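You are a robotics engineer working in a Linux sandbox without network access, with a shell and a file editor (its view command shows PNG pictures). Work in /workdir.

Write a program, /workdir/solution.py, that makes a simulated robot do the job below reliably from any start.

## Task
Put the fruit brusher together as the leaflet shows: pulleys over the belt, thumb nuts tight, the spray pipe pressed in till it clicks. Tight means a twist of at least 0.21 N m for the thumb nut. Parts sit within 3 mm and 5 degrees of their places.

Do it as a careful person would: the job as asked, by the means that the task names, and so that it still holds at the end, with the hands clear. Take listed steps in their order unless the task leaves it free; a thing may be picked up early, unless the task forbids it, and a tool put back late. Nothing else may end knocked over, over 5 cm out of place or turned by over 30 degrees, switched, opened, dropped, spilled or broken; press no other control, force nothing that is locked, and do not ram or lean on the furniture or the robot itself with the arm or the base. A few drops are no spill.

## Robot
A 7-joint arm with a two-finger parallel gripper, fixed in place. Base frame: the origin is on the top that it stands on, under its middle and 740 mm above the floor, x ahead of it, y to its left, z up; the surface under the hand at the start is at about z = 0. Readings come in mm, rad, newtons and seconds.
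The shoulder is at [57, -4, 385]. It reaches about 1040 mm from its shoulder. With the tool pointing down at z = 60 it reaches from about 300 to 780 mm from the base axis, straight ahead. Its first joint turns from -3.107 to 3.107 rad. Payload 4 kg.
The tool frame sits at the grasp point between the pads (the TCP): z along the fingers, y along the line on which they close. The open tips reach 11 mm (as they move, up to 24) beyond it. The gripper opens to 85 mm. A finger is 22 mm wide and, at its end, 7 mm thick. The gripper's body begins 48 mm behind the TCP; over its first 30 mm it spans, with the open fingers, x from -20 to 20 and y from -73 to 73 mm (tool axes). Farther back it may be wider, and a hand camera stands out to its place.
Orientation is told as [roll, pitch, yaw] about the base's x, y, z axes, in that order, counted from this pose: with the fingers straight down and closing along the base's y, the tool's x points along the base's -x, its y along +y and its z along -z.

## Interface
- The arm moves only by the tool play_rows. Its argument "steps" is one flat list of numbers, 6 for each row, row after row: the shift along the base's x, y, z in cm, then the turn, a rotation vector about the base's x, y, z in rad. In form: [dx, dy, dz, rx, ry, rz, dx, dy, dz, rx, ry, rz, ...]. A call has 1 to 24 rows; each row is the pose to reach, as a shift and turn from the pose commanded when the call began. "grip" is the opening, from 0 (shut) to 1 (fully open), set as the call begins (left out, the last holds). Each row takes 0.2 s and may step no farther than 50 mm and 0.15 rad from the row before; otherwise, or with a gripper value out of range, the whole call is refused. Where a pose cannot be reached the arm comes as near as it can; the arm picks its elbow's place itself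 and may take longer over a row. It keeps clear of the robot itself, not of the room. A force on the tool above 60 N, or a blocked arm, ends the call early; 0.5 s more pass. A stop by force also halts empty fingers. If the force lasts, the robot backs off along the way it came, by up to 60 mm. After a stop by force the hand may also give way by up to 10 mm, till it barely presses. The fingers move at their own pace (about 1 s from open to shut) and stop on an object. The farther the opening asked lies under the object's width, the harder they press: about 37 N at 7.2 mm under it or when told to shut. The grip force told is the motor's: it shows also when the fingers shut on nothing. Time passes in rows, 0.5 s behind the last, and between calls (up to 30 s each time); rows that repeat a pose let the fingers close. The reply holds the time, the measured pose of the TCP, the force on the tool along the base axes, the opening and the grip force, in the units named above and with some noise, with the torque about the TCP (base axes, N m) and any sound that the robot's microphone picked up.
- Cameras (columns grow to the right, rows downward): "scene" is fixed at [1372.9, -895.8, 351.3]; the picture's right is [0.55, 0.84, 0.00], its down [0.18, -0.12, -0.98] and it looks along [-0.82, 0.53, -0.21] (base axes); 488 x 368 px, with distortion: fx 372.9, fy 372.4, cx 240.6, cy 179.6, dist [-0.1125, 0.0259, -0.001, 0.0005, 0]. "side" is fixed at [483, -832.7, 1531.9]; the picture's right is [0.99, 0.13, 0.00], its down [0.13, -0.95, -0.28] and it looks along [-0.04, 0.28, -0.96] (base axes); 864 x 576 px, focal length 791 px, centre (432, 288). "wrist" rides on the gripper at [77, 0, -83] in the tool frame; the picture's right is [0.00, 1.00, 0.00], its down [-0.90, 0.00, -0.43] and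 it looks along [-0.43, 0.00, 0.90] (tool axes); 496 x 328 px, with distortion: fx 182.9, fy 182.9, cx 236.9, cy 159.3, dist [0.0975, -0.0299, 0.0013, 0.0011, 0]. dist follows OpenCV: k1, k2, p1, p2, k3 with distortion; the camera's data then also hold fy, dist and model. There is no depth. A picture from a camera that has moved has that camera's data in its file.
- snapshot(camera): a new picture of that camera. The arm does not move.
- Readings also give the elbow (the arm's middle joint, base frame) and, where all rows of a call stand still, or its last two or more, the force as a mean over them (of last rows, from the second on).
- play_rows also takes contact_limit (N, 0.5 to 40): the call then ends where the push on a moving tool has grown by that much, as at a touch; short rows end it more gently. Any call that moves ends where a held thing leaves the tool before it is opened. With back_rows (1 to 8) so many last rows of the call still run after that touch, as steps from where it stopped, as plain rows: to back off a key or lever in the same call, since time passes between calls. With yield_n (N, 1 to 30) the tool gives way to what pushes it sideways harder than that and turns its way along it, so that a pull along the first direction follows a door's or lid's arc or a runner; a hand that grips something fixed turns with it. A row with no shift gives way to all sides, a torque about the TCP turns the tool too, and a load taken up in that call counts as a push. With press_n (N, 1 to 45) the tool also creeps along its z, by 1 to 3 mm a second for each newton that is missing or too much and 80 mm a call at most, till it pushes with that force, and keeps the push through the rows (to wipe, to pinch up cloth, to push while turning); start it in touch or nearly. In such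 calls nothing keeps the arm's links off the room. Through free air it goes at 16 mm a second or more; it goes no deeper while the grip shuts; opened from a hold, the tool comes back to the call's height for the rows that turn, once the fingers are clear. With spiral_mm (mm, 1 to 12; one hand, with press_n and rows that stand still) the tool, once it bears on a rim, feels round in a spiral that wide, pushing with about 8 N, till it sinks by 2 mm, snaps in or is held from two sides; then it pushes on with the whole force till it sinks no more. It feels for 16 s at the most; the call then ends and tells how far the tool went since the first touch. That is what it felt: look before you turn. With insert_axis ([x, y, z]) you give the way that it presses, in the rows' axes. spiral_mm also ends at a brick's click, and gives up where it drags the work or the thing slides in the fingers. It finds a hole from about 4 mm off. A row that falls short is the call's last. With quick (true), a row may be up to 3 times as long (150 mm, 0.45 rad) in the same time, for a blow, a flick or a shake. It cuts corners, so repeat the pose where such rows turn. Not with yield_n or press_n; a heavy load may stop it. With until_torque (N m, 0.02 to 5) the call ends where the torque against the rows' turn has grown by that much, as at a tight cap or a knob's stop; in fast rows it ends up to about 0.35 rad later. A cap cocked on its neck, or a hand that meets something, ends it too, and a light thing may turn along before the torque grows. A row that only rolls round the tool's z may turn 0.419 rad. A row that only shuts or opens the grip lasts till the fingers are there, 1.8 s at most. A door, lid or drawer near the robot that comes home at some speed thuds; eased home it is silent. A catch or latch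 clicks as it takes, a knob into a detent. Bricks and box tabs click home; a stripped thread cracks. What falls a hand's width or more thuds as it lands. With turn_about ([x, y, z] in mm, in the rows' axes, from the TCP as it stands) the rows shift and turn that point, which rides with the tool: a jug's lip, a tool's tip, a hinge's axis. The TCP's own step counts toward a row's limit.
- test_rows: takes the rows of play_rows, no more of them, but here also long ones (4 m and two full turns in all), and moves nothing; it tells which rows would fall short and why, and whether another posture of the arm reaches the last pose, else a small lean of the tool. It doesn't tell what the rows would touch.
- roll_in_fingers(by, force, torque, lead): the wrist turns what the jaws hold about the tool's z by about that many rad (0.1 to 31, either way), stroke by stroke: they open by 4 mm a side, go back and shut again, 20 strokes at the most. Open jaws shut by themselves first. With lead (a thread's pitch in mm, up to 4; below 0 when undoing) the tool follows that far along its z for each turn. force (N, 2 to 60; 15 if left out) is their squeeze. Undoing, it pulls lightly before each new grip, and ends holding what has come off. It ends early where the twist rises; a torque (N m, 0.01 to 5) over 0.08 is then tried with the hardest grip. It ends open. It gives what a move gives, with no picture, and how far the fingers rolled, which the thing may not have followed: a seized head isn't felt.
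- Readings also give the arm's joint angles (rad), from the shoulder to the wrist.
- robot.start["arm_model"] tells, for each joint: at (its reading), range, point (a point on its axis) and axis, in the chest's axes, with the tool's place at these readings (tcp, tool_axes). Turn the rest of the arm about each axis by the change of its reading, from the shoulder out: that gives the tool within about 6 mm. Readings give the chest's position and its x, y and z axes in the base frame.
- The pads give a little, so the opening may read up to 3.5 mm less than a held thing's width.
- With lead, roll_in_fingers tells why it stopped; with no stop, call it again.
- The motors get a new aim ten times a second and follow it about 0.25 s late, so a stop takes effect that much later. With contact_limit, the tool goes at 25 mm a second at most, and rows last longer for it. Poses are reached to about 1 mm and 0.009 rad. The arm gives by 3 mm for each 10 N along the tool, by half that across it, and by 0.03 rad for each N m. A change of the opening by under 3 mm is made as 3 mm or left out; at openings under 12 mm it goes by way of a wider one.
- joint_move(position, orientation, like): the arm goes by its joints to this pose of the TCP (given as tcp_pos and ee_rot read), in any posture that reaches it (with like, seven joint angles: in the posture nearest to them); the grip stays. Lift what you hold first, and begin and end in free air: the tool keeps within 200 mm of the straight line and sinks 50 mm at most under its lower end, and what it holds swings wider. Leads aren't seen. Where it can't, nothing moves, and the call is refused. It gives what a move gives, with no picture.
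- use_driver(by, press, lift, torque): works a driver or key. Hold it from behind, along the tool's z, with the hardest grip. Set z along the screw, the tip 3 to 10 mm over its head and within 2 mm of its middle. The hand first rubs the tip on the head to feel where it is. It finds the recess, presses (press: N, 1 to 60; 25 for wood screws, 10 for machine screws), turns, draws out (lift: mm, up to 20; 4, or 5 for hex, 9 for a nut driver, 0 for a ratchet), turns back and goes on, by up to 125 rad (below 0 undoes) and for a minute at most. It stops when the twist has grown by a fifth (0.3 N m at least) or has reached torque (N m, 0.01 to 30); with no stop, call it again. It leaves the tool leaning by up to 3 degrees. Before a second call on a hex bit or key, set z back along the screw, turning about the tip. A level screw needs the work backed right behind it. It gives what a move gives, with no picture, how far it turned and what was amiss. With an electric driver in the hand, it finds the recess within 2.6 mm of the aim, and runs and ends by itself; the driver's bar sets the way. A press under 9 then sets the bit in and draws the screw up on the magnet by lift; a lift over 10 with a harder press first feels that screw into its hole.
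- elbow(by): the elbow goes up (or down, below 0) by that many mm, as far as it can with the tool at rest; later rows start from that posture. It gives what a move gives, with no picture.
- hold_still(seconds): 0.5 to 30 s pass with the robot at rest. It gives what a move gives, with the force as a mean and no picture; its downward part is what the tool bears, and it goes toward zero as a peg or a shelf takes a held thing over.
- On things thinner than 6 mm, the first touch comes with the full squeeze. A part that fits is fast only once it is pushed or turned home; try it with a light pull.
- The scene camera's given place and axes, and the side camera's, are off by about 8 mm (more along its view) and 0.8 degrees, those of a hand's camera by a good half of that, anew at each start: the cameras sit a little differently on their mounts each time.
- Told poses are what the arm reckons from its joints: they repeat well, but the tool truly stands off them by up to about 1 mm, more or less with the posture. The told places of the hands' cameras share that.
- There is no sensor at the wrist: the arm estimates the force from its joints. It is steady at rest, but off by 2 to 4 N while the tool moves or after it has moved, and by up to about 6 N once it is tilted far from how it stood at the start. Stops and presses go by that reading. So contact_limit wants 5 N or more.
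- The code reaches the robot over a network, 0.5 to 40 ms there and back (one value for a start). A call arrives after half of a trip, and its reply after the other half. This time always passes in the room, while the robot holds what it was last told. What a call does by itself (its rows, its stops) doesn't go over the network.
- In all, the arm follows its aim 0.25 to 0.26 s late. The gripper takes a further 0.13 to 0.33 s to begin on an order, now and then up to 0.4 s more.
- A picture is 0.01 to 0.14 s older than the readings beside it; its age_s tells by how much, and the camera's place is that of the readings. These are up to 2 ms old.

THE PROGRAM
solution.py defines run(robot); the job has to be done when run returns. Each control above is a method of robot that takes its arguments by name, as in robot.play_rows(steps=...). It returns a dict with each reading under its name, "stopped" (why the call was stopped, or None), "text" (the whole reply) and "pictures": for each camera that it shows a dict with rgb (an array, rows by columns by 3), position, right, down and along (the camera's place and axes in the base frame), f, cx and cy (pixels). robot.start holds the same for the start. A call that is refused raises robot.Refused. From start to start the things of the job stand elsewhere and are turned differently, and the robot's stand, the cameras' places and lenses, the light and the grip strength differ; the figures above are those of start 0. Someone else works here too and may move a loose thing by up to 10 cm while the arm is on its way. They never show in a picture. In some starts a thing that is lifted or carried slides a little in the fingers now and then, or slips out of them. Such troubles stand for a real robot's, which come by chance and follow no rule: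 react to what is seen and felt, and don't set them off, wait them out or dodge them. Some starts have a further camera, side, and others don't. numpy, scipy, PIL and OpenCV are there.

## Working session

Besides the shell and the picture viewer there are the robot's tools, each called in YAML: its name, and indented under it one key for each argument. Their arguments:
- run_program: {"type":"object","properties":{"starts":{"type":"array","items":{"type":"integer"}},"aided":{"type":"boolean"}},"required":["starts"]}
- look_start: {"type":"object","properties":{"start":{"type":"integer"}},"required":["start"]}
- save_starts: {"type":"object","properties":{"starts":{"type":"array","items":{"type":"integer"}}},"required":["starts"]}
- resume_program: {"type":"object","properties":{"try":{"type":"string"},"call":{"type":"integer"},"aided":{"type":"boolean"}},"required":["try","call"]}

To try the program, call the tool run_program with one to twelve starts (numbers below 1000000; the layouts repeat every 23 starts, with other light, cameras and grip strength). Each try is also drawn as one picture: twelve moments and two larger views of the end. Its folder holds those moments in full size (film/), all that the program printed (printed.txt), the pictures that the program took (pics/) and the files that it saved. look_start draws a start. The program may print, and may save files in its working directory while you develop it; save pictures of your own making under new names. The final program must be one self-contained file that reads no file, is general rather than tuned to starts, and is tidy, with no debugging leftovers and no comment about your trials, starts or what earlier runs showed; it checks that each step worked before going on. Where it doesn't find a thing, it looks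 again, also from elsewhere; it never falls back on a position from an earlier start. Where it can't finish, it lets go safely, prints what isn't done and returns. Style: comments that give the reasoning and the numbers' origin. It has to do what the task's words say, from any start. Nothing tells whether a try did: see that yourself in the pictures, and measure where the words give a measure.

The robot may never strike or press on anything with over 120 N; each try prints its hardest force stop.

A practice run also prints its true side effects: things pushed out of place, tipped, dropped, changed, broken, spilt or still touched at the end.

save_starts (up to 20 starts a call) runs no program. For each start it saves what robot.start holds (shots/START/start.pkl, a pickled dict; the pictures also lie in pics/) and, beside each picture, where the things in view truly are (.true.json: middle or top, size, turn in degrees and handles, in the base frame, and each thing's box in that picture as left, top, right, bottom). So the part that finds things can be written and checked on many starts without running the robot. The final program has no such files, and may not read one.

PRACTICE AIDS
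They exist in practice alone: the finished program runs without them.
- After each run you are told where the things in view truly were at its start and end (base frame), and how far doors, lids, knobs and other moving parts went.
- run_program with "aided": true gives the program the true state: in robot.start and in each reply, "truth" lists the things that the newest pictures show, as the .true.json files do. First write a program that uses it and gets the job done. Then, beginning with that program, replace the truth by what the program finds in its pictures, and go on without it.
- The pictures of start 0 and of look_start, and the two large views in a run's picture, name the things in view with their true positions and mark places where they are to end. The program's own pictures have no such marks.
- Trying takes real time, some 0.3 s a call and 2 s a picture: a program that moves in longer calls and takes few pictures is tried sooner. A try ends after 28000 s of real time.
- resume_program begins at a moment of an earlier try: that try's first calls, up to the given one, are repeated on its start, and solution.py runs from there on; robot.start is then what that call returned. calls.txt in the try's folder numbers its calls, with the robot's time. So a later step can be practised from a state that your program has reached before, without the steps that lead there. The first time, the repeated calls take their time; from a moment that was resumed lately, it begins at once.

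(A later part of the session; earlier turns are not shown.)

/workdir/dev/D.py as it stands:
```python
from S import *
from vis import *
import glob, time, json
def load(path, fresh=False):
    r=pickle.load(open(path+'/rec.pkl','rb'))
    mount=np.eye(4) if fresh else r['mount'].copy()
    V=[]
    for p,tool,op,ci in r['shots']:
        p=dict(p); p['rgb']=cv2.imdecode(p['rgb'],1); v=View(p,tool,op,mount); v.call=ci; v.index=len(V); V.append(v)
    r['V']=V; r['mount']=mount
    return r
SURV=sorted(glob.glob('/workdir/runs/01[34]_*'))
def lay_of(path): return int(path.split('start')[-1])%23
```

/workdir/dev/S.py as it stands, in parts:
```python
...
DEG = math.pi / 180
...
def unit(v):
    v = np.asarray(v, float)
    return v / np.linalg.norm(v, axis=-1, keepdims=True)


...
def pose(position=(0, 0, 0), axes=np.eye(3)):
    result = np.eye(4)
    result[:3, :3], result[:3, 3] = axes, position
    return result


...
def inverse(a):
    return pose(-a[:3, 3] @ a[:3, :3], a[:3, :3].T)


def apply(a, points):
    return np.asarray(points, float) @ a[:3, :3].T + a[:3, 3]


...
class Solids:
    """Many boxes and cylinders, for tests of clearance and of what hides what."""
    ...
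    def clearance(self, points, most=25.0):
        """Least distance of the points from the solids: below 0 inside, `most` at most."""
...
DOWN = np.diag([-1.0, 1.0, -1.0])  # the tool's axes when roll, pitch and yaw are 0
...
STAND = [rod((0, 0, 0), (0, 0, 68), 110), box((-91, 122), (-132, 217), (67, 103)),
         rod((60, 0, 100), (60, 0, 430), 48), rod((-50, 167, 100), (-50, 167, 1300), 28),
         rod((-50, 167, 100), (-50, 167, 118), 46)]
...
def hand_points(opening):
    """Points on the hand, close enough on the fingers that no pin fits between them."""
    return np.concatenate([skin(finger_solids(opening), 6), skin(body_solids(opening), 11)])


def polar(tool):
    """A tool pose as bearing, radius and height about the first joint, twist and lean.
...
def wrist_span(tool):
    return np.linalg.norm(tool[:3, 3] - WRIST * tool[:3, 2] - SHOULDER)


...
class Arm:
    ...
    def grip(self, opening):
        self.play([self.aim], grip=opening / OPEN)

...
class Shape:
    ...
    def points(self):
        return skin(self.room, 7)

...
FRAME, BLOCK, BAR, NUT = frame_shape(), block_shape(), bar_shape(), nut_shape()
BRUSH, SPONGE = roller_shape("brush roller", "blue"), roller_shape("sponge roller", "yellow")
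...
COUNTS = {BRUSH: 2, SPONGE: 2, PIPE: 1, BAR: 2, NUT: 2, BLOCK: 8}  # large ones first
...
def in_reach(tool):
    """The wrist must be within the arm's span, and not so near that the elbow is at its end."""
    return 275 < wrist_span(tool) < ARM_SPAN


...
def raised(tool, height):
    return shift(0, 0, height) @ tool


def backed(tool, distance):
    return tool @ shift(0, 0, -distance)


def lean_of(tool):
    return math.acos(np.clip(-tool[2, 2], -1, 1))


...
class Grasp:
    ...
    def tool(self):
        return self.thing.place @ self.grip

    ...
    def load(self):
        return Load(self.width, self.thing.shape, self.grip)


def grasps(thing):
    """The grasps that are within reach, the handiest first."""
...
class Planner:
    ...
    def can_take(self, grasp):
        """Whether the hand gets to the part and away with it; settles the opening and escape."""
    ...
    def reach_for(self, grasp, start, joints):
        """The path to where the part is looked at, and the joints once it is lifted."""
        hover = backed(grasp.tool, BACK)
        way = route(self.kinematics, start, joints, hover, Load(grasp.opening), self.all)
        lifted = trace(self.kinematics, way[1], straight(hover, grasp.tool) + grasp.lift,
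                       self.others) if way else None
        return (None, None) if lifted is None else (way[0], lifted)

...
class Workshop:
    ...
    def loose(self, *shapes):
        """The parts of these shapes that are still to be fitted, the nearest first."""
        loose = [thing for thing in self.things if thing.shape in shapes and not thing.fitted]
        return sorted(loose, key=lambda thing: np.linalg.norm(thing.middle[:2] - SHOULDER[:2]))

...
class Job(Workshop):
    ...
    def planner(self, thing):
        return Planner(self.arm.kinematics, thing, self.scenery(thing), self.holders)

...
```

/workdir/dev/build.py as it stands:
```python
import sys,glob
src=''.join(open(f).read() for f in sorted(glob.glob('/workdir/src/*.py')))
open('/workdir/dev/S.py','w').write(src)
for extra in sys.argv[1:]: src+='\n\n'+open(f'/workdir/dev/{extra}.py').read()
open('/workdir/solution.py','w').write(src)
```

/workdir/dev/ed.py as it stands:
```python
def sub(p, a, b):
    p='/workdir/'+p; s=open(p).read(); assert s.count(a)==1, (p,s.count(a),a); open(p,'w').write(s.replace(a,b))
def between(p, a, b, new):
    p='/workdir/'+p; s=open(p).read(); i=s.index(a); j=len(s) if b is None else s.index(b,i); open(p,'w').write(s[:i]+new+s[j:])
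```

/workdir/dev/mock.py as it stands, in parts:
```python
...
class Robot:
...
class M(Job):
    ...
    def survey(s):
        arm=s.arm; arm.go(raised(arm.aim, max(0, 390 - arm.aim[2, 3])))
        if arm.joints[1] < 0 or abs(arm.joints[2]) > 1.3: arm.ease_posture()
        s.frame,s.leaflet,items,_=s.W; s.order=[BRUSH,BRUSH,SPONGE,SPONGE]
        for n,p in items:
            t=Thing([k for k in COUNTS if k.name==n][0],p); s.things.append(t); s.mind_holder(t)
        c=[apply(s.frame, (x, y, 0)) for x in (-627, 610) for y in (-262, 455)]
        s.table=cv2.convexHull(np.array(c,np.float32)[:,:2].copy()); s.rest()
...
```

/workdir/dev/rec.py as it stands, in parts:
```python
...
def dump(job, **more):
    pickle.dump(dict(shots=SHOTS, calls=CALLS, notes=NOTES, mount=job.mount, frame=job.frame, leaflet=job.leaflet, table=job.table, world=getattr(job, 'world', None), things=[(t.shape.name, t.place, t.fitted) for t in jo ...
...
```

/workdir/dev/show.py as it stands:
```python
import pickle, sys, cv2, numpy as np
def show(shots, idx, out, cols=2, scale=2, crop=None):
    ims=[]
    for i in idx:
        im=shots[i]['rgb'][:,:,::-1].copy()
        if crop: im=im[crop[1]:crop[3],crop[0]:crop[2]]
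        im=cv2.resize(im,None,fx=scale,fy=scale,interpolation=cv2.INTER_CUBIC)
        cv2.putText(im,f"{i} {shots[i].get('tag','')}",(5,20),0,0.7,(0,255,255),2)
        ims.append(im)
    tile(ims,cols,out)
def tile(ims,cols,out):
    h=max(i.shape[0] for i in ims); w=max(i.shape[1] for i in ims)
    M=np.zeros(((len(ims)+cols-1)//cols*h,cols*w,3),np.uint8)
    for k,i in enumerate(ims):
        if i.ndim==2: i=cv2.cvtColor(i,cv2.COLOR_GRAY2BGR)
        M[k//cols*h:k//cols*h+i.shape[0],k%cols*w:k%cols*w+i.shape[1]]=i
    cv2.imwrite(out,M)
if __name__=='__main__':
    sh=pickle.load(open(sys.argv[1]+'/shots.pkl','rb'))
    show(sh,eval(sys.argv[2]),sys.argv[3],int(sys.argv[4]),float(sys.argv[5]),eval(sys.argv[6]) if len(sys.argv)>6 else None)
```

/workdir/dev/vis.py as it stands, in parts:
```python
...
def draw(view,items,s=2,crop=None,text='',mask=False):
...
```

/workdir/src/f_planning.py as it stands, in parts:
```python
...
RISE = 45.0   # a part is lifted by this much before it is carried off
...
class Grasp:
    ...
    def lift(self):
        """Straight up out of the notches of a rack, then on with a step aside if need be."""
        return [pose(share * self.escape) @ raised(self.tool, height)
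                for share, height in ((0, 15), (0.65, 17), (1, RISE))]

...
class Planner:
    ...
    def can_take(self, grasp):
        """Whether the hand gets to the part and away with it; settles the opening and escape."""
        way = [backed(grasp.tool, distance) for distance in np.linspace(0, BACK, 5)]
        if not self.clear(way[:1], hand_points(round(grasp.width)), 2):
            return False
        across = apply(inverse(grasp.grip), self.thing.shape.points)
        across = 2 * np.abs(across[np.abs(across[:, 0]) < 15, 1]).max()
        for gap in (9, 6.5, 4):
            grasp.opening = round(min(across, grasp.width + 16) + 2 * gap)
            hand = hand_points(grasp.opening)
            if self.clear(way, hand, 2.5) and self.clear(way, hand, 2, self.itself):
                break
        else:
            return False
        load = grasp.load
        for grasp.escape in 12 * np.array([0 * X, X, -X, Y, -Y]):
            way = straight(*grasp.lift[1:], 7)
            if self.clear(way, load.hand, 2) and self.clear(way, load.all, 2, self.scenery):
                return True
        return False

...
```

```bash
cd /workdir/dev; cat > addw.py <<'E'
import pickle,glob,sys
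W=pickle.load(open('worlds.pkl','rb'))
have={int(p.split('start')[-1])%23 for p in W}
for p in sorted(glob.glob('/workdir/runs/'+sys.argv[1]+'_*')):
    l=int(p.split('start')[-1])%23
    if l in have: continue
    r=pickle.load(open(p+'/rec.pkl','rb'))
    if r['world']: W[p]=(r['frame'],r['leaflet'],r['world'],r['start']); have.add(l)
pickle.dump(W,open('worlds.pkl','wb'))
for i,p in enumerate(W): print(i,int(p.split('start')[-1])%23,len(W[p][2]),end=' | ')
E
python addw.py 017; cat vis.py; cat lay.py
```

```text
0 12 17 | 1 14 17 | 2 0 17 | 3 1 17 | 4 2 17 | 5 9 17 | 6 15 17 | 7 18 17 | 8 20 17 | 9 21 17 | 10 10 17 | 11 11 17 | 12 13 17 | 13 16 17 | 14 17 17 | 15 19 17 | 16 3 17 | 17 4 17 | 18 5 17 | 19 6 17 | 20 7 17 | 21 8 17 | import cv2, numpy as np, pickle
from show import tile
np.set_printoptions(precision=2,suppress=True,linewidth=200)
def draw(view,items,s=2,crop=None,text='',mask=False):
    im=np.clip(view.rgb,0,255).astype(np.uint8)[:,:,::-1].copy()
    if mask: im[~view.free]=im[~view.free]//2+np.array([60,0,0],np.uint8)
    uvs=[view.edges(*it)[1] for it in items]; o=np.zeros(2)
    if crop:
        m=view.project(items[0][1][:3,3]).round().astype(int); x0=np.clip(m[0]-crop,0,496-2*crop); y0=np.clip(m[1]-crop,0,328-2*crop); im=im[y0:y0+2*crop,x0:x0+2*crop]; o=np.array([x0,y0])
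    im=cv2.resize(im,None,fx=s,fy=s,interpolation=cv2.INTER_CUBIC)
    for k,uv in enumerate(uvs):
        for u,v in (uv-o+.5)*s-.5:
            p=(int(round(u)),int(round(v))); c=((255,0,255),(255,255,0))[k>0]
            if s>=2: cv2.circle(im,p,1,c,-1)
            elif 0<=p[0]<im.shape[1] and 0<=p[1]<im.shape[0]: im[p[1],p[0]]=c
    cv2.putText(im,text,(3,14),0,0.5,(0,255,255),1)
    return im
from cam import *
import json
from scipy.optimize import least_squares
from show import tile
def truth(s):
    allt=[]
    for c in ('side','scene','wrist'):
        t=json.load(open(f'../shots/{s}/pics/000_{c}.true.json'))['things']
        for a in t:
            if not any(a['centre']==b['centre'] for b in allt): allt.append(a)
    return allt
def sidecam(s):
    d=pickle.load(open(f'../shots/{s}/start.pkl','rb')); c=Cam(d['pictures']['side'])
    t=[a for a in json.load(open(f'../shots/{s}/pics/000_side.true.json'))['things'] if 'box' in a and ('block' in a['name'] or 'nut' in a['name'] or 'bar' in a['name'])]
    P=np.array([a['centre'] for a in t]); U=np.array([[(a['box'][0]+a['box'][2])/2-.5,(a['box'][1]+a['box'][3])/2-.5] for a in t])
    r=least_squares(lambda x:np.r_[(c.set(x).proj(P)-U).ravel(),x[:3]/10,x[3:]/0.02],np.zeros(6)); c.set(r.x); return c
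if __name__=='__main__':
    ims=[]
    for s in range(23):
        T=truth(s); az=[np.degrees(np.arctan2(a['centre'][1],a['centre'][0]-60)) for a in T]
        print(s,int(min(az)),int(max(az)),end=' | ')
        c=sidecam(s); im=c.plane([0,0,10],[1,0,0],[0,-1,0],(-250,1100),(-800,800),4)[:,:,::-1].copy()
        for r in (240,730): cv2.circle(im,(int(310/4),200),r//4,(255,255,0),1)
        cv2.putText(im,str(s),(5,20),0,.7,(0,0,255),2); ims.append(im)
    tile(ims,6,'../v/a.png')
```

```bash
cd /workdir/dev; python build.py rec r_job; (timeout 550 python mock.py 18 20 > m0.txt 2>&1 &) ; timeout 550 sh -c 'python mock.py 13 14; python mock.py 15 16' > m1.txt 2>&1; cat m0.txt m1.txt; grep -h "PLAN.*roller\|SETBACK\|END" ../runs/017_start5/log.txt
```

```text
L 5: be402/0>0 be575/0>0 be596/0>0 be617/0>0 be633/0>0 be640/0>0 be770/13>13 BE752/13>13 be656/0>0 sp265/10>0 br235/20>35 br250/10>35 ! no sponge roller can be found and reached ! no sponge roller can be found and reached ! no sponge roller can be found and reached ! no sponge roller can be found and reached GIVEUP no sponge roller can be found and reached [('clamp bar', array([ 594., -128.,    8.])), ('thumb nut', array([ 420., -260.,   15.])), ('thumb nut', array([ 296., -366.,   15.]))]
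Not fitted: sponge roller (1 o | sim 262 cpu 57 ease 5 [1.81 1.48 0.81 2.43 0.49 1.36 2.44]
L 6: be418/0>0 be573/0>0 be578/0>0 be580/0>0 be651/0>0 be692/0>0 be717/13>13 BE875/50>50k be657/0>0 br223/15>15 br269/10>35 sp236/20>35 L 16: be453/0>0 be548/0>0 be557/0>0 be564/0>0 be634/0>0 be640/0>0 be648/0>0 BE790/26>26 be654/13>13 br214/15>15 sp241/20>35 br239/15>33 ! no sponge roller can be found and reached ! no sponge roller can be found and reached ! no sponge roller can be found and reached ! no sponge roller can be found and reached GIVEUP no sponge roller can be found and reached [('clamp bar', array([ 483., -100.,    9.])), ('thumb nut', array([ 365., -295.,   16.])), ('thumb nut', array([ 361., -212.,   16.]))]
Not fitted: sponge roller (1 o | sim 262 cpu 63 ease 5 [1.02 1.36 0.82 2.39 1.51 1.49 2.53]
L 19: be509/0>0 be612/0>0 be649/0>0 be668/0>0 be686/0>0 be699/13>13 be716/13>13 BE830/39>39 be659/0>0 sp268/10>0 br238/20>35 br253/10>35 ! no sponge roller can be found and reached ! no sponge roller can be found and reached ! no sponge roller can be found and reached ! no sponge roller can be found and reached GIVEUP no sponge roller can be found and reached [('clamp bar', array([ 563., -140.,    8.])), ('thumb nut', array([ 489., -274.,   15.])), ('thumb nut', array([ 274., -321.,   15.]))]
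Not fitted: sponge roller (1 o | sim 267 cpu 58 ease 5 [1.7  1.57 0.96 2.43 1.19 1.38 2.4 ]
281s c172 v47 PLAN sponge roller at [ 297.1 -114.9   33. ] up 1 r265 lean 10>0 w52/70  to [29.  0. 65.] q3 -0.2
334s c186 v50 PLAN brush roller at [ 232.2 -158.2   33.3] up 1 r235 lean 20>35 w52/70  to [-29.   0.  65.] q3 0.3
361s c200 v53 PLAN brush roller at [ 102.  -245.3   32.5] up 1 r250 lean 10>35 w52/70  to [-87.   0.  65.] q3 -0.8
397s c216 v56 SETBACK no sponge roller can be found and reached
436s c241 v67 SETBACK no sponge roller can be found and reached
473s c266 v78 SETBACK no sponge roller can be found and reached
510s c291 v89 SETBACK no sponge roller can be found and reached
542s c316 v100 END Not fitted: sponge roller (1 of 2), spray pipe (1 of 1), clamp bar (2 of 2), thumb nut (2 of 2)
```

```bash
cd /workdir; ls runs/017_start5 runs/017_start5/film
```

```text
runs/017_start5:
calls.txt
film
film.png
log.txt
pics
printed.txt
rec.pkl
solution.py

runs/017_start5/film:
00_0s.png
01_29s.png
02_52s.png
03_76s.png
04_110s.png
05_144s.png
06_181s.png
07_226s.png
08_281s.png
09_348s.png
10_446s.png
11_544s.png
```

View /workdir/runs/017_start5/film.png

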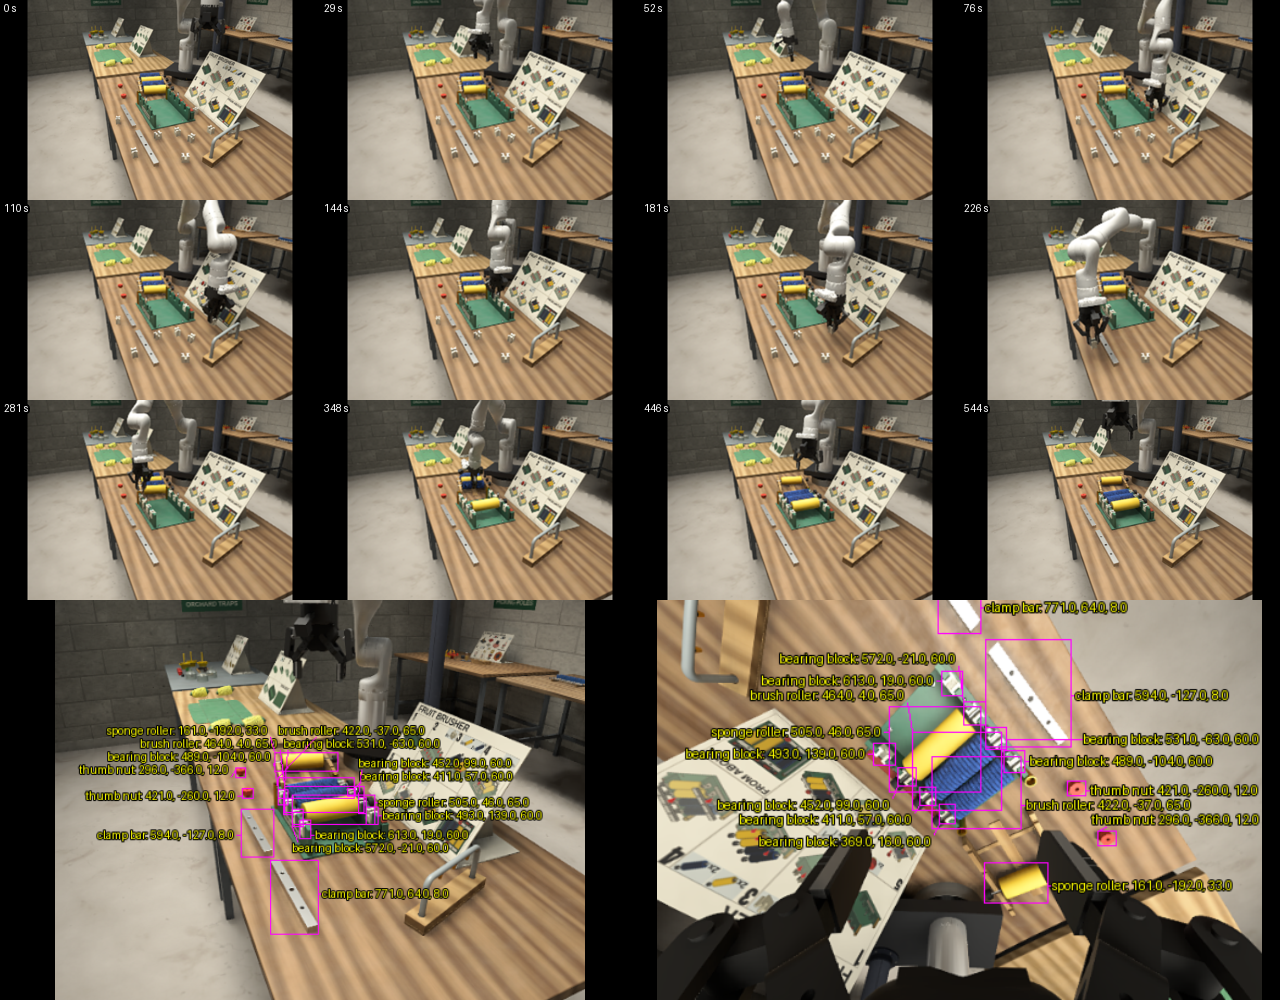

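```bash
cd /workdir/dev; cat > g1.py <<'E'
from mock import *
import collections
W=pickle.load(open('worlds.pkl','rb'))
for path in [list(W)[i] for i in (18,19,13,15)]:
    r=Robot(W[path][3]); j=M(r); j.W=W[path]; j.survey()
    ro=j.loose(SPONGE); t=ro[0]
    print(path[-8:], t.middle, 'axis',t.place[:3,1], 'r',polar(pose(t.middle,DOWN))[:2])
    j.things=[x for x in j.things if x is t or x.shape not in (SPONGE,BRUSH,BLOCK)]
    P=j.planner(t); G=grasps(t); print('in reach',len(G), 'leans', sorted({round(lean_of(g.tool)/DEG) for g in G}))
    ok=[g for g in G if P.can_take(g)]; print('takeable',len(ok))
    for g in ok[:8]:
        path_,l=P.reach_for(g,j.arm.aim,j.arm.joints)
        print('   ',g.tool[:3,2],round(wrist_span(g.tool)),round(wrist_span(backed(g.tool,55))),round(polar(g.tool)[3]/DEG),path_ is not None)
    c=collections.Counter()
    for g in G:
        pts=apply(g.tool,hand_points(70))
        c[(Solids(STAND).clearance(pts)<2.5, Solids(j.holders).clearance(pts)<2.5, not all(in_reach(x) for x in [backed(g.tool,55)]+g.lift))]+=1
    print(c)
E
python g1.py
```

```text
7_start5 [ 167.58 -201.98   32.77] axis [-0.55  0.83  0.  ] r [ -1.08 228.85]
in reach 504 leans [15, 18, 20, 25, 30, 31, 33, 36, 40, 41, 42, 48, 50, 52, 56, 60, 61, 64]
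takeable 0Traceback (most recent call last):
  File "/workdir/dev/g1.py", line 17, in <module>
    c[(Solids(STAND).clearance(pts)<2.5, Solids(j.holders).clearance(pts)<2.5, not all(in_reach(x) for x in [backed(g.tool,55)]+g.lift))]+=1
                                                                                                                                ^^^^^^
  File "/workdir/dev/S.py", line 1289, in lift
    return [pose(share * self.escape) @ raised(self.tool, height)
                 ~~~~~~^~~~~~~~~~~~~
TypeError: unsupported operand type(s) for *: 'int' and 'NoneType'
```

```bash
cd /workdir/dev; cat > g1.py <<'E'
from mock import *
import collections
W=pickle.load(open('worlds.pkl','rb'))
for path in [list(W)[i] for i in (18,19,13,15)]:
    r=Robot(W[path][3]); j=M(r); j.W=W[path]; j.survey()
    ro=j.loose(SPONGE); t=ro[0]
    print(path[-8:], t.middle, 'axis',t.place[:3,1], 'r',polar(pose(t.middle,DOWN))[:2])
    j.things=[x for x in j.things if x is t or x.shape not in (SPONGE,BRUSH,BLOCK)]
    P=j.planner(t); G=grasps(t); print('in reach',len(G))
    ok=[g for g in G if P.can_take(g)]; print('takeable',len(ok))
    for g in ok[:8]:
        path_,l=P.reach_for(g,j.arm.aim,j.arm.joints)
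        print('   ',g.tool[:3,2],round(wrist_span(g.tool)),round(wrist_span(backed(g.tool,55))),round(polar(g.tool)[3]/DEG),path_ is not None)
    c=collections.Counter(); L=[]
    for g in G:
        pts=apply(g.tool,hand_points(70))
        a,b=Solids(STAND).clearance(pts),Solids(j.holders).clearance(pts)
        sp=min(wrist_span(x) for x in [backed(g.tool,55),raised(g.tool,45)])
        c[(bool(a<2.5),bool(b<2.5),bool(sp<275))]+=1
        if b>2.5 and sp>275: L.append((round(a),round(b),round(sp),g.tool[:3,2].round(2),g.grip[:3,3].round()))
    print(c); print(*sorted(L,key=lambda l:-l[0])[:5],sep='\n')
E
python g1.py
```

```text
7_start5 [ 167.58 -201.98   32.77] axis [-0.55  0.83  0.  ] r [ -1.08 228.85]
in reach 504
takeable 0
Counter({(False, True, False): 316, (False, False, False): 138, (True, True, False): 28, (True, True, True): 11, (False, True, True): 9, (False, False, True): 2})
(25, 19, 312, array([-0.14,  0.22, -0.97]), array([-0., -3., 12.]))
(25, 12, 313, array([-0.28,  0.12, -0.95]), array([ 2., -3., 12.]))
(25, 12, 320, array([-0.  ,  0.31, -0.95]), array([-2., -3., 12.]))
(25, 5, 323, array([-0.42,  0.03, -0.91]), array([ 4., -3., 12.]))
(25, 6, 337, array([ 0.13,  0.4 , -0.91]), array([-4., -3., 12.]))
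7_start6 [ 144.52 -216.23   32.9 ] axis [-0.64  0.77 -0.  ] r [ -1.2  232.16]
in reach 508
takeable 0
Counter({(False, True, False): 312, (False, False, False): 146, (True, True, False): 22, (True, True, True): 16, (False, True, True): 10, (False, False, True): 2})
(25, 19, 312, array([-0.17,  0.2 , -0.97]), array([ 0., -3., 12.]))
(25, 12, 304, array([-0.29,  0.09, -0.95]), array([ 2., -3., 12.]))
(25, 12, 329, array([-0.04,  0.31, -0.95]), array([-2., -3., 12.]))
(25, 8, 287, array([ 0.26,  0.22, -0.94]), array([-4., -0., 12.]))
(25, 5, 306, array([-0.42, -0.01, -0.91]), array([ 4., -3., 12.]))
_start16 [ 175.53 -174.46   33.05] axis [-0.69  0.73  0.  ] r [ -0.99 209.24]
in reach 480
takeable 0
Counter({(False, True, False): 275, (False, False, False): 126, (True, True, False): 43, (True, True, True): 15, (False, True, True): 13, (False, False, True): 8})
(25, 20, 292, array([-0.18,  0.19, -0.97]), array([-0., -3., 12.]))
(25, 12, 290, array([-0.3 ,  0.07, -0.95]), array([ 2., -3., 12.]))
(25, 12, 303, array([-0.06,  0.3 , -0.95]), array([-2., -3., 12.]))
(25, 6, 298, array([-0.42, -0.04, -0.91]), array([ 4., -3., 12.]))
(25, 6, 323, array([ 0.06,  0.41, -0.91]), array([-4., -3., 12.]))
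_start19 [ 177.24 -200.31   32.84] axis [-0.59  0.81  0.  ] r [ -1.04 232.1 ]
in reach 506
takeable 0
Counter({(False, True, False): 318, (False, False, False): 144, (True, True, False): 26, (False, True, True): 7, (True, True, True): 7, (False, False, True): 4})
(25, 19, 315, array([-0.15,  0.21, -0.97]), array([ 0., -3., 12.]))
(25, 12, 316, array([-0.29,  0.11, -0.95]), array([ 2., -3., 12.]))
(25, 12, 324, array([-0.02,  0.31, -0.95]), array([-2., -3., 12.]))
(25, 5, 326, array([-0.42,  0.02, -0.91]), array([ 4., -3., 12.]))
(25, 6, 340, array([ 0.12,  0.4 , -0.91]), array([-4., -3., 12.]))
```

```bash
cd /workdir/dev; cat > p1.py <<'E'
from ed import *
sub('src/f_planning.py','''        load = grasp.load
        for grasp.escape in 12 * np.array([0 * X, X, -X, Y, -Y]):
            way''','''        # A roller's end may lie under the robot's plate.  Just out of its notches it has 12 mm
        # of play along its axle, and more than that along the rack.
        load, across = grasp.load, unit(grasp.tool[:3, 1] * [1, 1, 0])
        escapes = [12 * np.cross(Z, across)] + [step * across for step in (12, 30, 55, 85)]
        for grasp.escape in [0 * X] + [side * step for step in escapes for side in (1, -1)]:
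            way''')
sub('src/f_planning.py','''        across = apply(inverse(grasp.grip), self.thing.shape.points)
        across = 2 * np.abs(across[np.abs(across[:, 0]) < 15, 1]).max()
        for gap in (9, 6.5, 4):
            grasp.opening = round(min(across, grasp.width + 16) + 2 * gap)''','''        points = apply(inverse(grasp.grip), self.thing.shape.points)
        width = 2 * np.abs(points[np.abs(points[:, 0]) < 15, 1]).max()
        for gap in (9, 6.5, 4):
            grasp.opening = round(min(width, grasp.width + 16) + 2 * gap)''')
sub('src/f_planning.py','((0, 15), (0.65, 17), (1, RISE))','((0, 15), (0.65, 16), (1, RISE))')
E
python p1.py; python build.py rec r_job; sed -i 's/print(.   .,g.tool\[:3,2\],/print("   ",g.escape,g.tool[:3,2],/' g1.py; python g1.py | grep -v "^(\|Counter"
```

```text
7_start5 [ 167.58 -201.98   32.77] axis [-0.55  0.83  0.  ] r [ -1.08 228.85]
in reach 504
takeable 146
    [45.8  30.45 -0.  ] [-0.14  0.22 -0.97] 315 326 5 True
    [45.8  30.45 -0.  ] [-0.28  0.12 -0.95] 316 328 4 True
    [45.8  30.45  0.  ] [-0.    0.31 -0.95] 324 337 7 True
    [45.8  30.45 -0.  ] [-0.42  0.03 -0.91] 328 341 2 True
    [45.8  30.45  0.  ] [ 0.13  0.4  -0.91] 342 357 9 True
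    [45.8  30.45 -0.  ] [-0.14  0.22 -0.97] 315 328 5 True
    [45.8  30.45 -0.  ] [-0.28  0.12 -0.95] 317 329 3 True
    [45.8  30.45  0.  ] [-0.    0.31 -0.95] 324 338 7 True
7_start6 [ 144.52 -216.23   32.9 ] axis [-0.64  0.77 -0.  ] r [ -1.2  232.16]
in reach 508
takeable 154
    [-23.03 -19.23   0.  ] [-0.17  0.2  -0.97] 315 326 18 True
    [-23.03 -19.23   0.  ] [-0.29  0.09 -0.95] 308 318 16 True
    [-23.03 -19.23  -0.  ] [-0.04  0.31 -0.95] 332 346 20 True
    [-23.03 -19.23  -0.  ] [ 0.26  0.22 -0.94] 291 299 20 True
    [-23.03 -19.23   0.  ] [-0.42 -0.01 -0.91] 311 322 15 True
    [-23.03 -19.23  -0.  ] [ 0.09  0.41 -0.91] 358 375 22 True
    [-23.03 -19.23   0.  ] [-0.17  0.2  -0.97] 316 328 18 True
    [-23.03 -19.23   0.  ] [-0.29  0.09 -0.95] 308 319 16 True
_start16 [ 175.53 -174.46   33.05] axis [-0.69  0.73  0.  ] r [ -0.99 209.24]
in reach 480
takeable 116
    [61.84 58.32  0.  ] [-0.18  0.19 -0.97] 295 306 10 True
    [61.84 58.32 -0.  ] [-0.3   0.07 -0.95] 294 305 8 True
    [61.84 58.32  0.  ] [-0.06  0.3  -0.95] 307 320 12 True
    [61.84 58.32 -0.  ] [-0.42 -0.04 -0.91] 304 317 6 True
    [61.84 58.32  0.  ] [ 0.06  0.41 -0.91] 328 344 13 True
    [61.84 58.32  0.  ] [-0.18  0.19 -0.97] 295 307 10 True
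    [61.84 58.32 -0.  ] [-0.3   0.07 -0.95] 294 306 8 True
    [61.84 58.32  0.  ] [-0.06  0.3  -0.95] 307 321 12 True
_start19 [ 177.24 -200.31   32.84] axis [-0.59  0.81  0.  ] r [ -1.04 232.1 ]
in reach 506
takeable 146
    [44.55 32.26  0.  ] [-0.15  0.21 -0.97] 318 330 5 True
    [44.55 32.26 -0.  ] [-0.29  0.11 -0.95] 319 331 4 True
    [44.55 32.26  0.  ] [-0.02  0.31 -0.95] 327 340 7 True
    [44.55 32.26 -0.  ] [-0.42  0.02 -0.91] 331 344 2 True
    [44.55 32.26  0.  ] [ 0.12  0.4  -0.91] 345 360 9 True
    [44.55 32.26  0.  ] [-0.15  0.21 -0.97] 318 331 5 True
    [44.55 32.26 -0.  ] [-0.29  0.11 -0.95] 320 332 3 True
    [44.55 32.26  0.  ] [-0.02  0.31 -0.95] 327 341 7 True
```

```bash
cd /workdir/runs; grep -c . 017_*/log.txt | tr '\n' ' '; echo; grep "SETBACK\|DROP\|STOP\|SLID" 017_*/log.txt | grep -v "no sponge" | cut -c1-190; for s in 10 13; do grep -B4 -A6 "fingers missed" 017_start$s/log.txt | cut -c1-170; done
```

```text
017_start10/log.txt:140 017_start11/log.txt:146 017_start13/log.txt:142 017_start16/log.txt:89 017_start17/log.txt:151 017_start19/log.txt:92 017_start3/log.txt:134 017_start4/log.txt:139 017_start5/log.txt:96 017_start6/log.txt:107 017_start7/log.txt:149 017_start8/log.txt:133 
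017_start10/log.txt:73s c44 v17 SETBACK the fingers missed a bearing block
017_start10/log.txt:207s c132 v36    STOP stopped in row 4: it sank and bears again, or is held from two sides; the commanded pose is now the measured o [639.4  46.3  80.3] [0.9, -2.6, 1.8]
017_start11/log.txt:88s c50 v19    STOP stopped in row 4: it sank and bears again, or is held from two sides; the commanded pose is now the measured o [ 545.6 -149.7   86.9] [-1.2, 2.1, -0.1
017_start11/log.txt:153s c93 v28    STOP stopped in row 4: it sank and bears again, or is held from two sides; the commanded pose is now the measured o [ 371.7 -149.9   81. ] [-0.2, 1.7, 1.6
017_start11/log.txt:284s c178 v46    STOP stopped in row 4: it sank and bears again, or is held from two sides; the commanded pose is now the measured o [ 372.1 -320.    80.3] [-2.1, 0.5, 1.
017_start11/log.txt:480s c277 v67    STOP stopped in row 4: it sank and bears again, or is held from two sides; the commanded pose is now the measured o [ 458.7 -319.5  131. ] [-1.6, 1.4, 2.
017_start13/log.txt:148s c87 v26 SETBACK the fingers missed a bearing block
017_start13/log.txt:934s c330 v75    STOP stopped in row 4: it sank and bears again, or is held from two sides; the commanded pose is now the measured o [ 325.3 -316.4  169.5] [-3.6, -1.3, -
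017_start16/log.txt:84s c46 v17    STOP stopped in row 4: it sank and bears again, or is held from two sides; the commanded pose is now the measured o [421.  209.4  81.2] [0.3, -1.1, -0.8]
017_start17/log.txt:131s c89 v32   held 0.76 [ 0.4  0.6  0.6 -0.   0.3  0. ] slid 0.87 [-0.1  0.5  0.8 -0.3  1.6  0. ] SLID
017_start17/log.txt:287s c186 v52    DROP [615.3 212.5 173.6] 0.0 {} stopped in row 6: the held thing left the tool; the commanded pose is now the measured one
017_start17/log.txt:287s c186 v52 SETBACK stopped in row 6: the held thing left the tool; the commanded pose is now the measured one
017_start19/log.txt:171s c109 v34   held 0.51 [-0.8  0.2 -0.1  0.   0.1  0. ] slid 0.90 [-1.6  0.2 -4.3  0.1  1.5 -0. ] SLID
017_start19/log.txt:240s c151 v43   held 0.80 [ 1.   0.4 -0.5 -0.   0.1  0. ] slid 0.92 [-2.5  0.4 -0.3 -0.1  7.1  0. ] SLID
017_start3/log.txt:423s c225 v57    STOP stopped in row 4: it sank and bears again, or is held from two sides; the commanded pose is now the measured o [430.2  76.9 106.9] [1.8, 3.2, 1.9]
017_start4/log.txt:260s c160 v42    STOP stopped in row 4: it sank and bears again, or is held from two sides; the commanded pose is now the measured o [489.4 -33.2  81.9] [2.8, 2.2, 0.4]
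017_start4/log.txt:894s c320 v74   held 0.79 [ 0.2  1.   0.5  0.4 -0.1 -0.1] slid 0.89 [ 0.7  0.9  2.5  1.9  0.4 -0.4] SLID
017_start5/log.txt:97s c56 v22    STOP stopped in row 4: it sank and bears again, or is held from two sides; the commanded pose is now the measured o [492.7 138.4  81.3] [0.6, -3.0, -1.1]
017_start5/log.txt:144s c85 v28    STOP stopped in row 4: it sank and bears again, or is held from two sides; the commanded pose is now the measured o [411.   58.2  82.3] [2.3, -2.7, -1.5]
017_start6/log.txt:117s c61 v20    STOP stopped in row 4: it sank and bears again, or is held from two sides; the commanded pose is now the measured o [450.9  97.2  84. ] [0.5, 1.5, 1.5]
017_start6/log.txt:190s c104 v29    STOP stopped in row 4: it sank and bears again, or is held from two sides; the commanded pose is now the measured o [613.6  18.   80.9] [-0.1, -0.2, -0.6]
017_start6/log.txt:212s c119 v32    STOP stopped in row 4: it sank and bears again, or is held from two sides; the commanded pose is now the measured o [572.9 -22.9  80.8] [-1.0, 0.8, 0.0]
017_start6/log.txt:228s c131 v35   held 0.46 [-0.5 -0.2  0.1  0.  -0.2 -0. ] slid 0.80 [-13.    0.7 -10.9   0.2  20.5   0.1] SLID
017_start6/log.txt:229s c133 v36   held 0.61 [-0.3 -0.5 -0.1 -0.   0.   0. ] slid 0.91 [ 10.3  -0.9  11.1  -0.2 -19.9  -0. ] SLID
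017_start6/log.txt:243s c141 v38 SETBACK a bearing block is not where it was
017_start6/log.txt:256s c149 v40 SLIDE [723.  341.6 101. ] [-30.  30.   0.  -0.  -0. -20.]
017_start6/log.txt:291s c168 v44   held 0.42 [-0.3 -0.4  0.2 -0.1  0.   0. ] slid 0.52 [-1.5 -5.9 -5.5 -8.1  1.7  0. ] SLID
017_start6/log.txt:322s c185 v47    STOP stopped in row 4: it sank and bears again, or is held from two sides; the commanded pose is now the measured o [ 490.3 -103.8   81.7] [-1.1, 0.8, 0.6
017_start6/log.txt:325s c188 v48 SLIDE [682.6 329.1  99.9] [ 38.  -18.5   1.1  -0.   -0.   19.9]
017_start7/log.txt:78s c48 v18    STOP stopped in row 4: it sank and bears again, or is held from two sides; the commanded pose is now the measured o [563.5 281.4  81.5] [-0.3, 1.0, 0.2]
017_start7/log.txt:84s c54 v20 SETBACK a bearing block is not where it was
017_start7/log.txt:319s c195 v51   held 0.77 [-0.5 -0.5  0.6  0.1  0.  -0.2] slid 0.88 [-0.6 -1.1  1.2  1.2  0.  -0.1] SLID
017_start7/log.txt:424s c260 v65    STOP stopped in row 4: it sank and bears again, or is held from two sides; the commanded pose is now the measured o [500.  219.1 108.2] [-0.5, 0.7, -2.6]
017_start7/log.txt:472s c289 v71    STOP stopped in row 4: it sank and bears again, or is held from two sides; the commanded pose is now the measured o [621.5 100.4 107.5] [1.2, -0.6, 1.1]
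60s c36 v16   reloc bearing block 0.73 [-0.  -0.3  0.1 -0.  -0.   0.2]
60s c36 v16 survey [562.3  89.   -0.1] [-0.5 -1.9  4.7] (1407.49853515625, 717.4998779296875) ['b', 'b', 's', 's'] 17
60s c36 v16 PLAN bearing block at [431.  200.1  14.7] up 1 r421 lean 0>0 w19/37  to [87. 85. 45.] q3 -0.1
66s c39 v17   reloc bearing block 0.88 [-0.5  0.1  0.4 -0.   0.  -0.4]
73s c44 v17 SETBACK the fingers missed a bearing block
82s c50 v19 PLAN bearing block at [363.1 130.7  14.9] up 1 r330 lean 0>0 w19/37  to [87. 85. 45.] q3 -0.5
86s c53 v20   reloc bearing block 0.97 [-0.3 -0.   0.1 -0.   0.  -0.1]
96s c59 v21   held 0.83 [ 0.8 -0.1 -0.3 -0.   0.2 -0. ] slid 0.84 [ 0.9 -0.1 -0.1 -0.   0.7 -0. ] 
96s c59 v21   frame 0.88 [-0.   0.1 -0.1  0.1 -0.1 -0. ]
100s c61 v21   insert 0 [ 0.7 -0.   0. ] [-2.2, -1.5, 2.6] 
103s c64 v22   frame 0.90 [-0.   0.3 -0.   0.  -0.1  0. ]
136s c79 v25   frame 0.92 [-0.1 -0.1 -0.5 -0.1  0.   0. ]
136s c79 v25   inspect 0.99 [-0.   0.1  0.4  0.6 -0.2 -0.4]
136s c79 v25 PLAN bearing block at [ 540.8 -519.1   14.7] up 1 r704 lean 13>13 w19/37  to [-87.  85.  45.] q3 -0.5
140s c82 v26   reloc bearing block 0.93 [ 0.7 -0.3  0.3 -0.  -0.   0.2]
148s c87 v26 SETBACK the fingers missed a bearing block
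155s c93 v28 PLAN bearing block at [ 715.5 -273.    15.2] up 1 r709 lean 13>13 w19/37  to [-87.  85.  45.] q3 -0.6
161s c96 v29   reloc bearing block 0.88 [-0.1  0.4 -0.2  0.   0.  -1.2]
173s c102 v30   held 1.00 [-0.6 -0.2 -0.3 -0.  -0.3 -0.1] slid 0.97 [-0.4 -0.1 -0.6  0.1 -0.4 -0.1] 
173s c102 v30   frame 0.93 [-0.1 -0.4  0.1 -0.1  0.   0. ]
177s c104 v30   insert 0 [ 0.  -0.1  1. ] [-1.0, -0.8, 4.9] 
181s c107 v31   frame 0.95 [-0.4 -0.2 -0.3 -0.1  0.  -0. ]
```

```bash
cd /workdir/dev; (timeout 570 sh -c 'python mock.py 18 20' > m0.txt 2>&1 &) ; timeout 550 sh -c 'python mock.py 13 14; python mock.py 15 16' > m1.txt 2>&1; sleep 60; cat m0.txt m1.txt
```

```text
L 5: be402/0>0 be575/0>0 be596/0>0 be617/0>0 be633/0>0 be640/0>0 be770/13>13 BE752/13>13 be656/0>0 br237/15>15 br250/10>35 sp233/15>33 sp265/10>35 cl549/0>0 cl714/0>0 th436/0>0 th445/0>0 sp719/10>10 The fruit brusher is put toget | sim 784 cpu 38 ease 1 [1.75 1.48 0.94 2.42 1.16 1.78 2.44]
L 6: be418/0>0 be573/0>0 be578/0>0 be580/0>0 be651/0>0 be692/0>0 be717/13>13 BE875/50>50k be657/0>0 br223/15>15 br269/10>35 sp234/20>35 sp236/20>35 cl452/13>13 CL835/39>39 cl660/0>0 th379/0>0 th581/0>0 sp730/10>10 The fruit brusher is put toget | sim 815 cpu 59 ease 2 [1.73 1.69 1.13 2.39 1.44 1.73 2.49]
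L 16: be453/0>0 be548/0>0 be557/0>0 be564/0>0 be634/0>0 be640/0>0 be648/0>0 BE790/26>26 be654/13>13 br214/15>15 sp214/15>33 sp241/20>35 br239/15>33 cl434/0>0 cl662/0>0 th368/0>0 th424/0>0 sp717/10>10 The fruit brusher is put toget | sim 790 cpu 37 ease 1 [1.03 1.36 0.82 2.39 1.49 1.64 2.53]
L 19: be509/0>0 be612/0>0 be649/0>0 be668/0>0 be686/0>0 be699/13>13 be716/13>13 BE830/39>39 be659/0>0 sp268/10>0 br238/20>35 br253/10>35 sp236/15>33 cl522/0>0 cl696/0>0 th385/0>0 th509/0>0 sp782/20>20 The fruit brusher is put toget | sim 788 cpu 36 ease 1 [1.7  1.57 0.96 2.43 1.21 1.85 2.4 ]
```

```bash
cd /workdir/dev; sed -n '/^21[0-9]s/,/^32[0-9]s/p' ../runs/017_start6/log.txt | cut -c1-150; cat > g2.py <<'E'
from D import *
import sys
r=load('/workdir/runs/'+sys.argv[1]); want=list(map(int,sys.argv[2:]))
SH={s.name:s for s in list(COUNTS)+[FRAME]}
ims=[]
for k,i,n,p,sh in r['notes']:
    if i in want and k in('held','slid','relocate','inspect'):
        ims.append(draw(r['V'][i],[(SH[n],p)],3,crop=70,text=f'{k} v{i} {sh:.2f}'))
tile(ims,3 if len(ims)!=4 else 2,'../v/a.png')
E
python g2.py 017_start6 35 36 44
```

```text
212s c119 v32    STOP stopped in row 4: it sank and bears again, or is held from two sides; the commanded pose is now the measured o [572.9 -22.9  80.
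212s c119 v32   spiral 0 [ 0.2 -0.2 -0.2] [-1.0, 0.8, 0.0] ['the tool went since the first touch: [-0.1, -0.2, -28.0]']
214s c122 v33   frame 0.91 [-0.4  0.  -0.1  0.1  0.  -0. ]
214s c122 v33   inspect 0.87 [ 0.4 -0.5  0.6 -0.2  0.2 -0. ]
214s c122 v33 PLAN bearing block at [777.2  34.7  14.9] up 1 r717 lean 13>13 w19/37  to [-29. -85.  45.] q3 -0.3
218s c125 v34   reloc bearing block 0.83 [-0.3 -0.3  0.1  0.  -0.   0.6]
228s c131 v35   held 0.46 [-0.5 -0.2  0.1  0.  -0.2 -0. ] slid 0.80 [-13.    0.7 -10.9   0.2  20.5   0.1] SLID
228s c131 v35   frame 0.94 [-0.6 -0.4 -0.3 -0.   0.1 -0. ]
229s c133 v36   held 0.61 [-0.3 -0.5 -0.1 -0.   0.   0. ] slid 0.91 [ 10.3  -0.9  11.1  -0.2 -19.9  -0. ] SLID
229s c133 v36   frame 0.91 [-1.2  0.  -0.7  0.   0.2  0.1]
234s c135 v36   insert 0 [ 0.3 -0.   0.4] [-0.4, 0.4, 4.7] 
237s c138 v37   frame 0.96 [-0.9 -0.1 -0.6  0.   0.1 -0. ]
237s c138 v37   inspect 0.98 [0.2 0.  0.9 0.1 0.6 0.2]
237s c138 v37 PLAN bearing block at [893.8 310.8  15.3] up 1 r875 lean 50>50 w28/49 skew to ('table', array([683.4, 207.5,   0. ])) q3 -0.4
243s c141 v38   reloc bearing block 0.05 [  -0.5  -13.    29.7 -131.9  122.5    0. ]
243s c141 v38 SETBACK a bearing block is not where it was
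256s c149 v40 SLIDE [723.  341.6 101. ] [-30.  30.   0.  -0.  -0. -20.]
263s c152 v41   reloc spray pipe 0.79 [ 0.6 -1.8 -1.1  0.   0.  -0.1]
273s c159 v42   reloc spray pipe 0.84 [ 0.5  0.1 -2.1  0.  -0.1  0.1]
273s c159 v42 PLAN bearing block at [925.7 386.3  15. ] up 1 r937 lean 50>50 w28/49 skew to ('table', array([683.4, 207.5,   0. ])) q3 0.2
280s c162 v43   reloc bearing block 0.85 [-0.2  0.5 -0.   0.  -0.  -0.4]
291s c168 v44   held 0.42 [-0.3 -0.4  0.2 -0.1  0.   0. ] slid 0.52 [-1.5 -5.9 -5.5 -8.1  1.7  0. ] SLID
297s c173 v45   reloc bearing block 0.81 [  0.6   5.3   0.    0.   -0.  -12.8]
297s c173 v45 PLAN bearing block at [678.9 204.6  15. ] up 1 r652 lean 0>0 w19/37  to [-87. -85.  45.] q3 -0.2
302s c176 v46   reloc bearing block 0.94 [ 1.1 -1.   0.1  0.  -0.   0.1]
313s c182 v47   held 0.91 [ 0.6 -0.1  0.4 -0.  -0.1  0. ] slid 0.89 [ 0.5 -0.1  0.7 -0.2 -0.5  0. ] 
313s c182 v47   frame 0.94 [-0.3 -0.5  0.1 -0.  -0.1 -0. ]
316s c184 v47   insert 0 [ 0.6  0.  30.6] [-0.8, 0.0, 0.9] 
322s c185 v47    STOP stopped in row 4: it sank and bears again, or is held from two sides; the commanded pose is now the measured o [ 490.3 -103.8   
```

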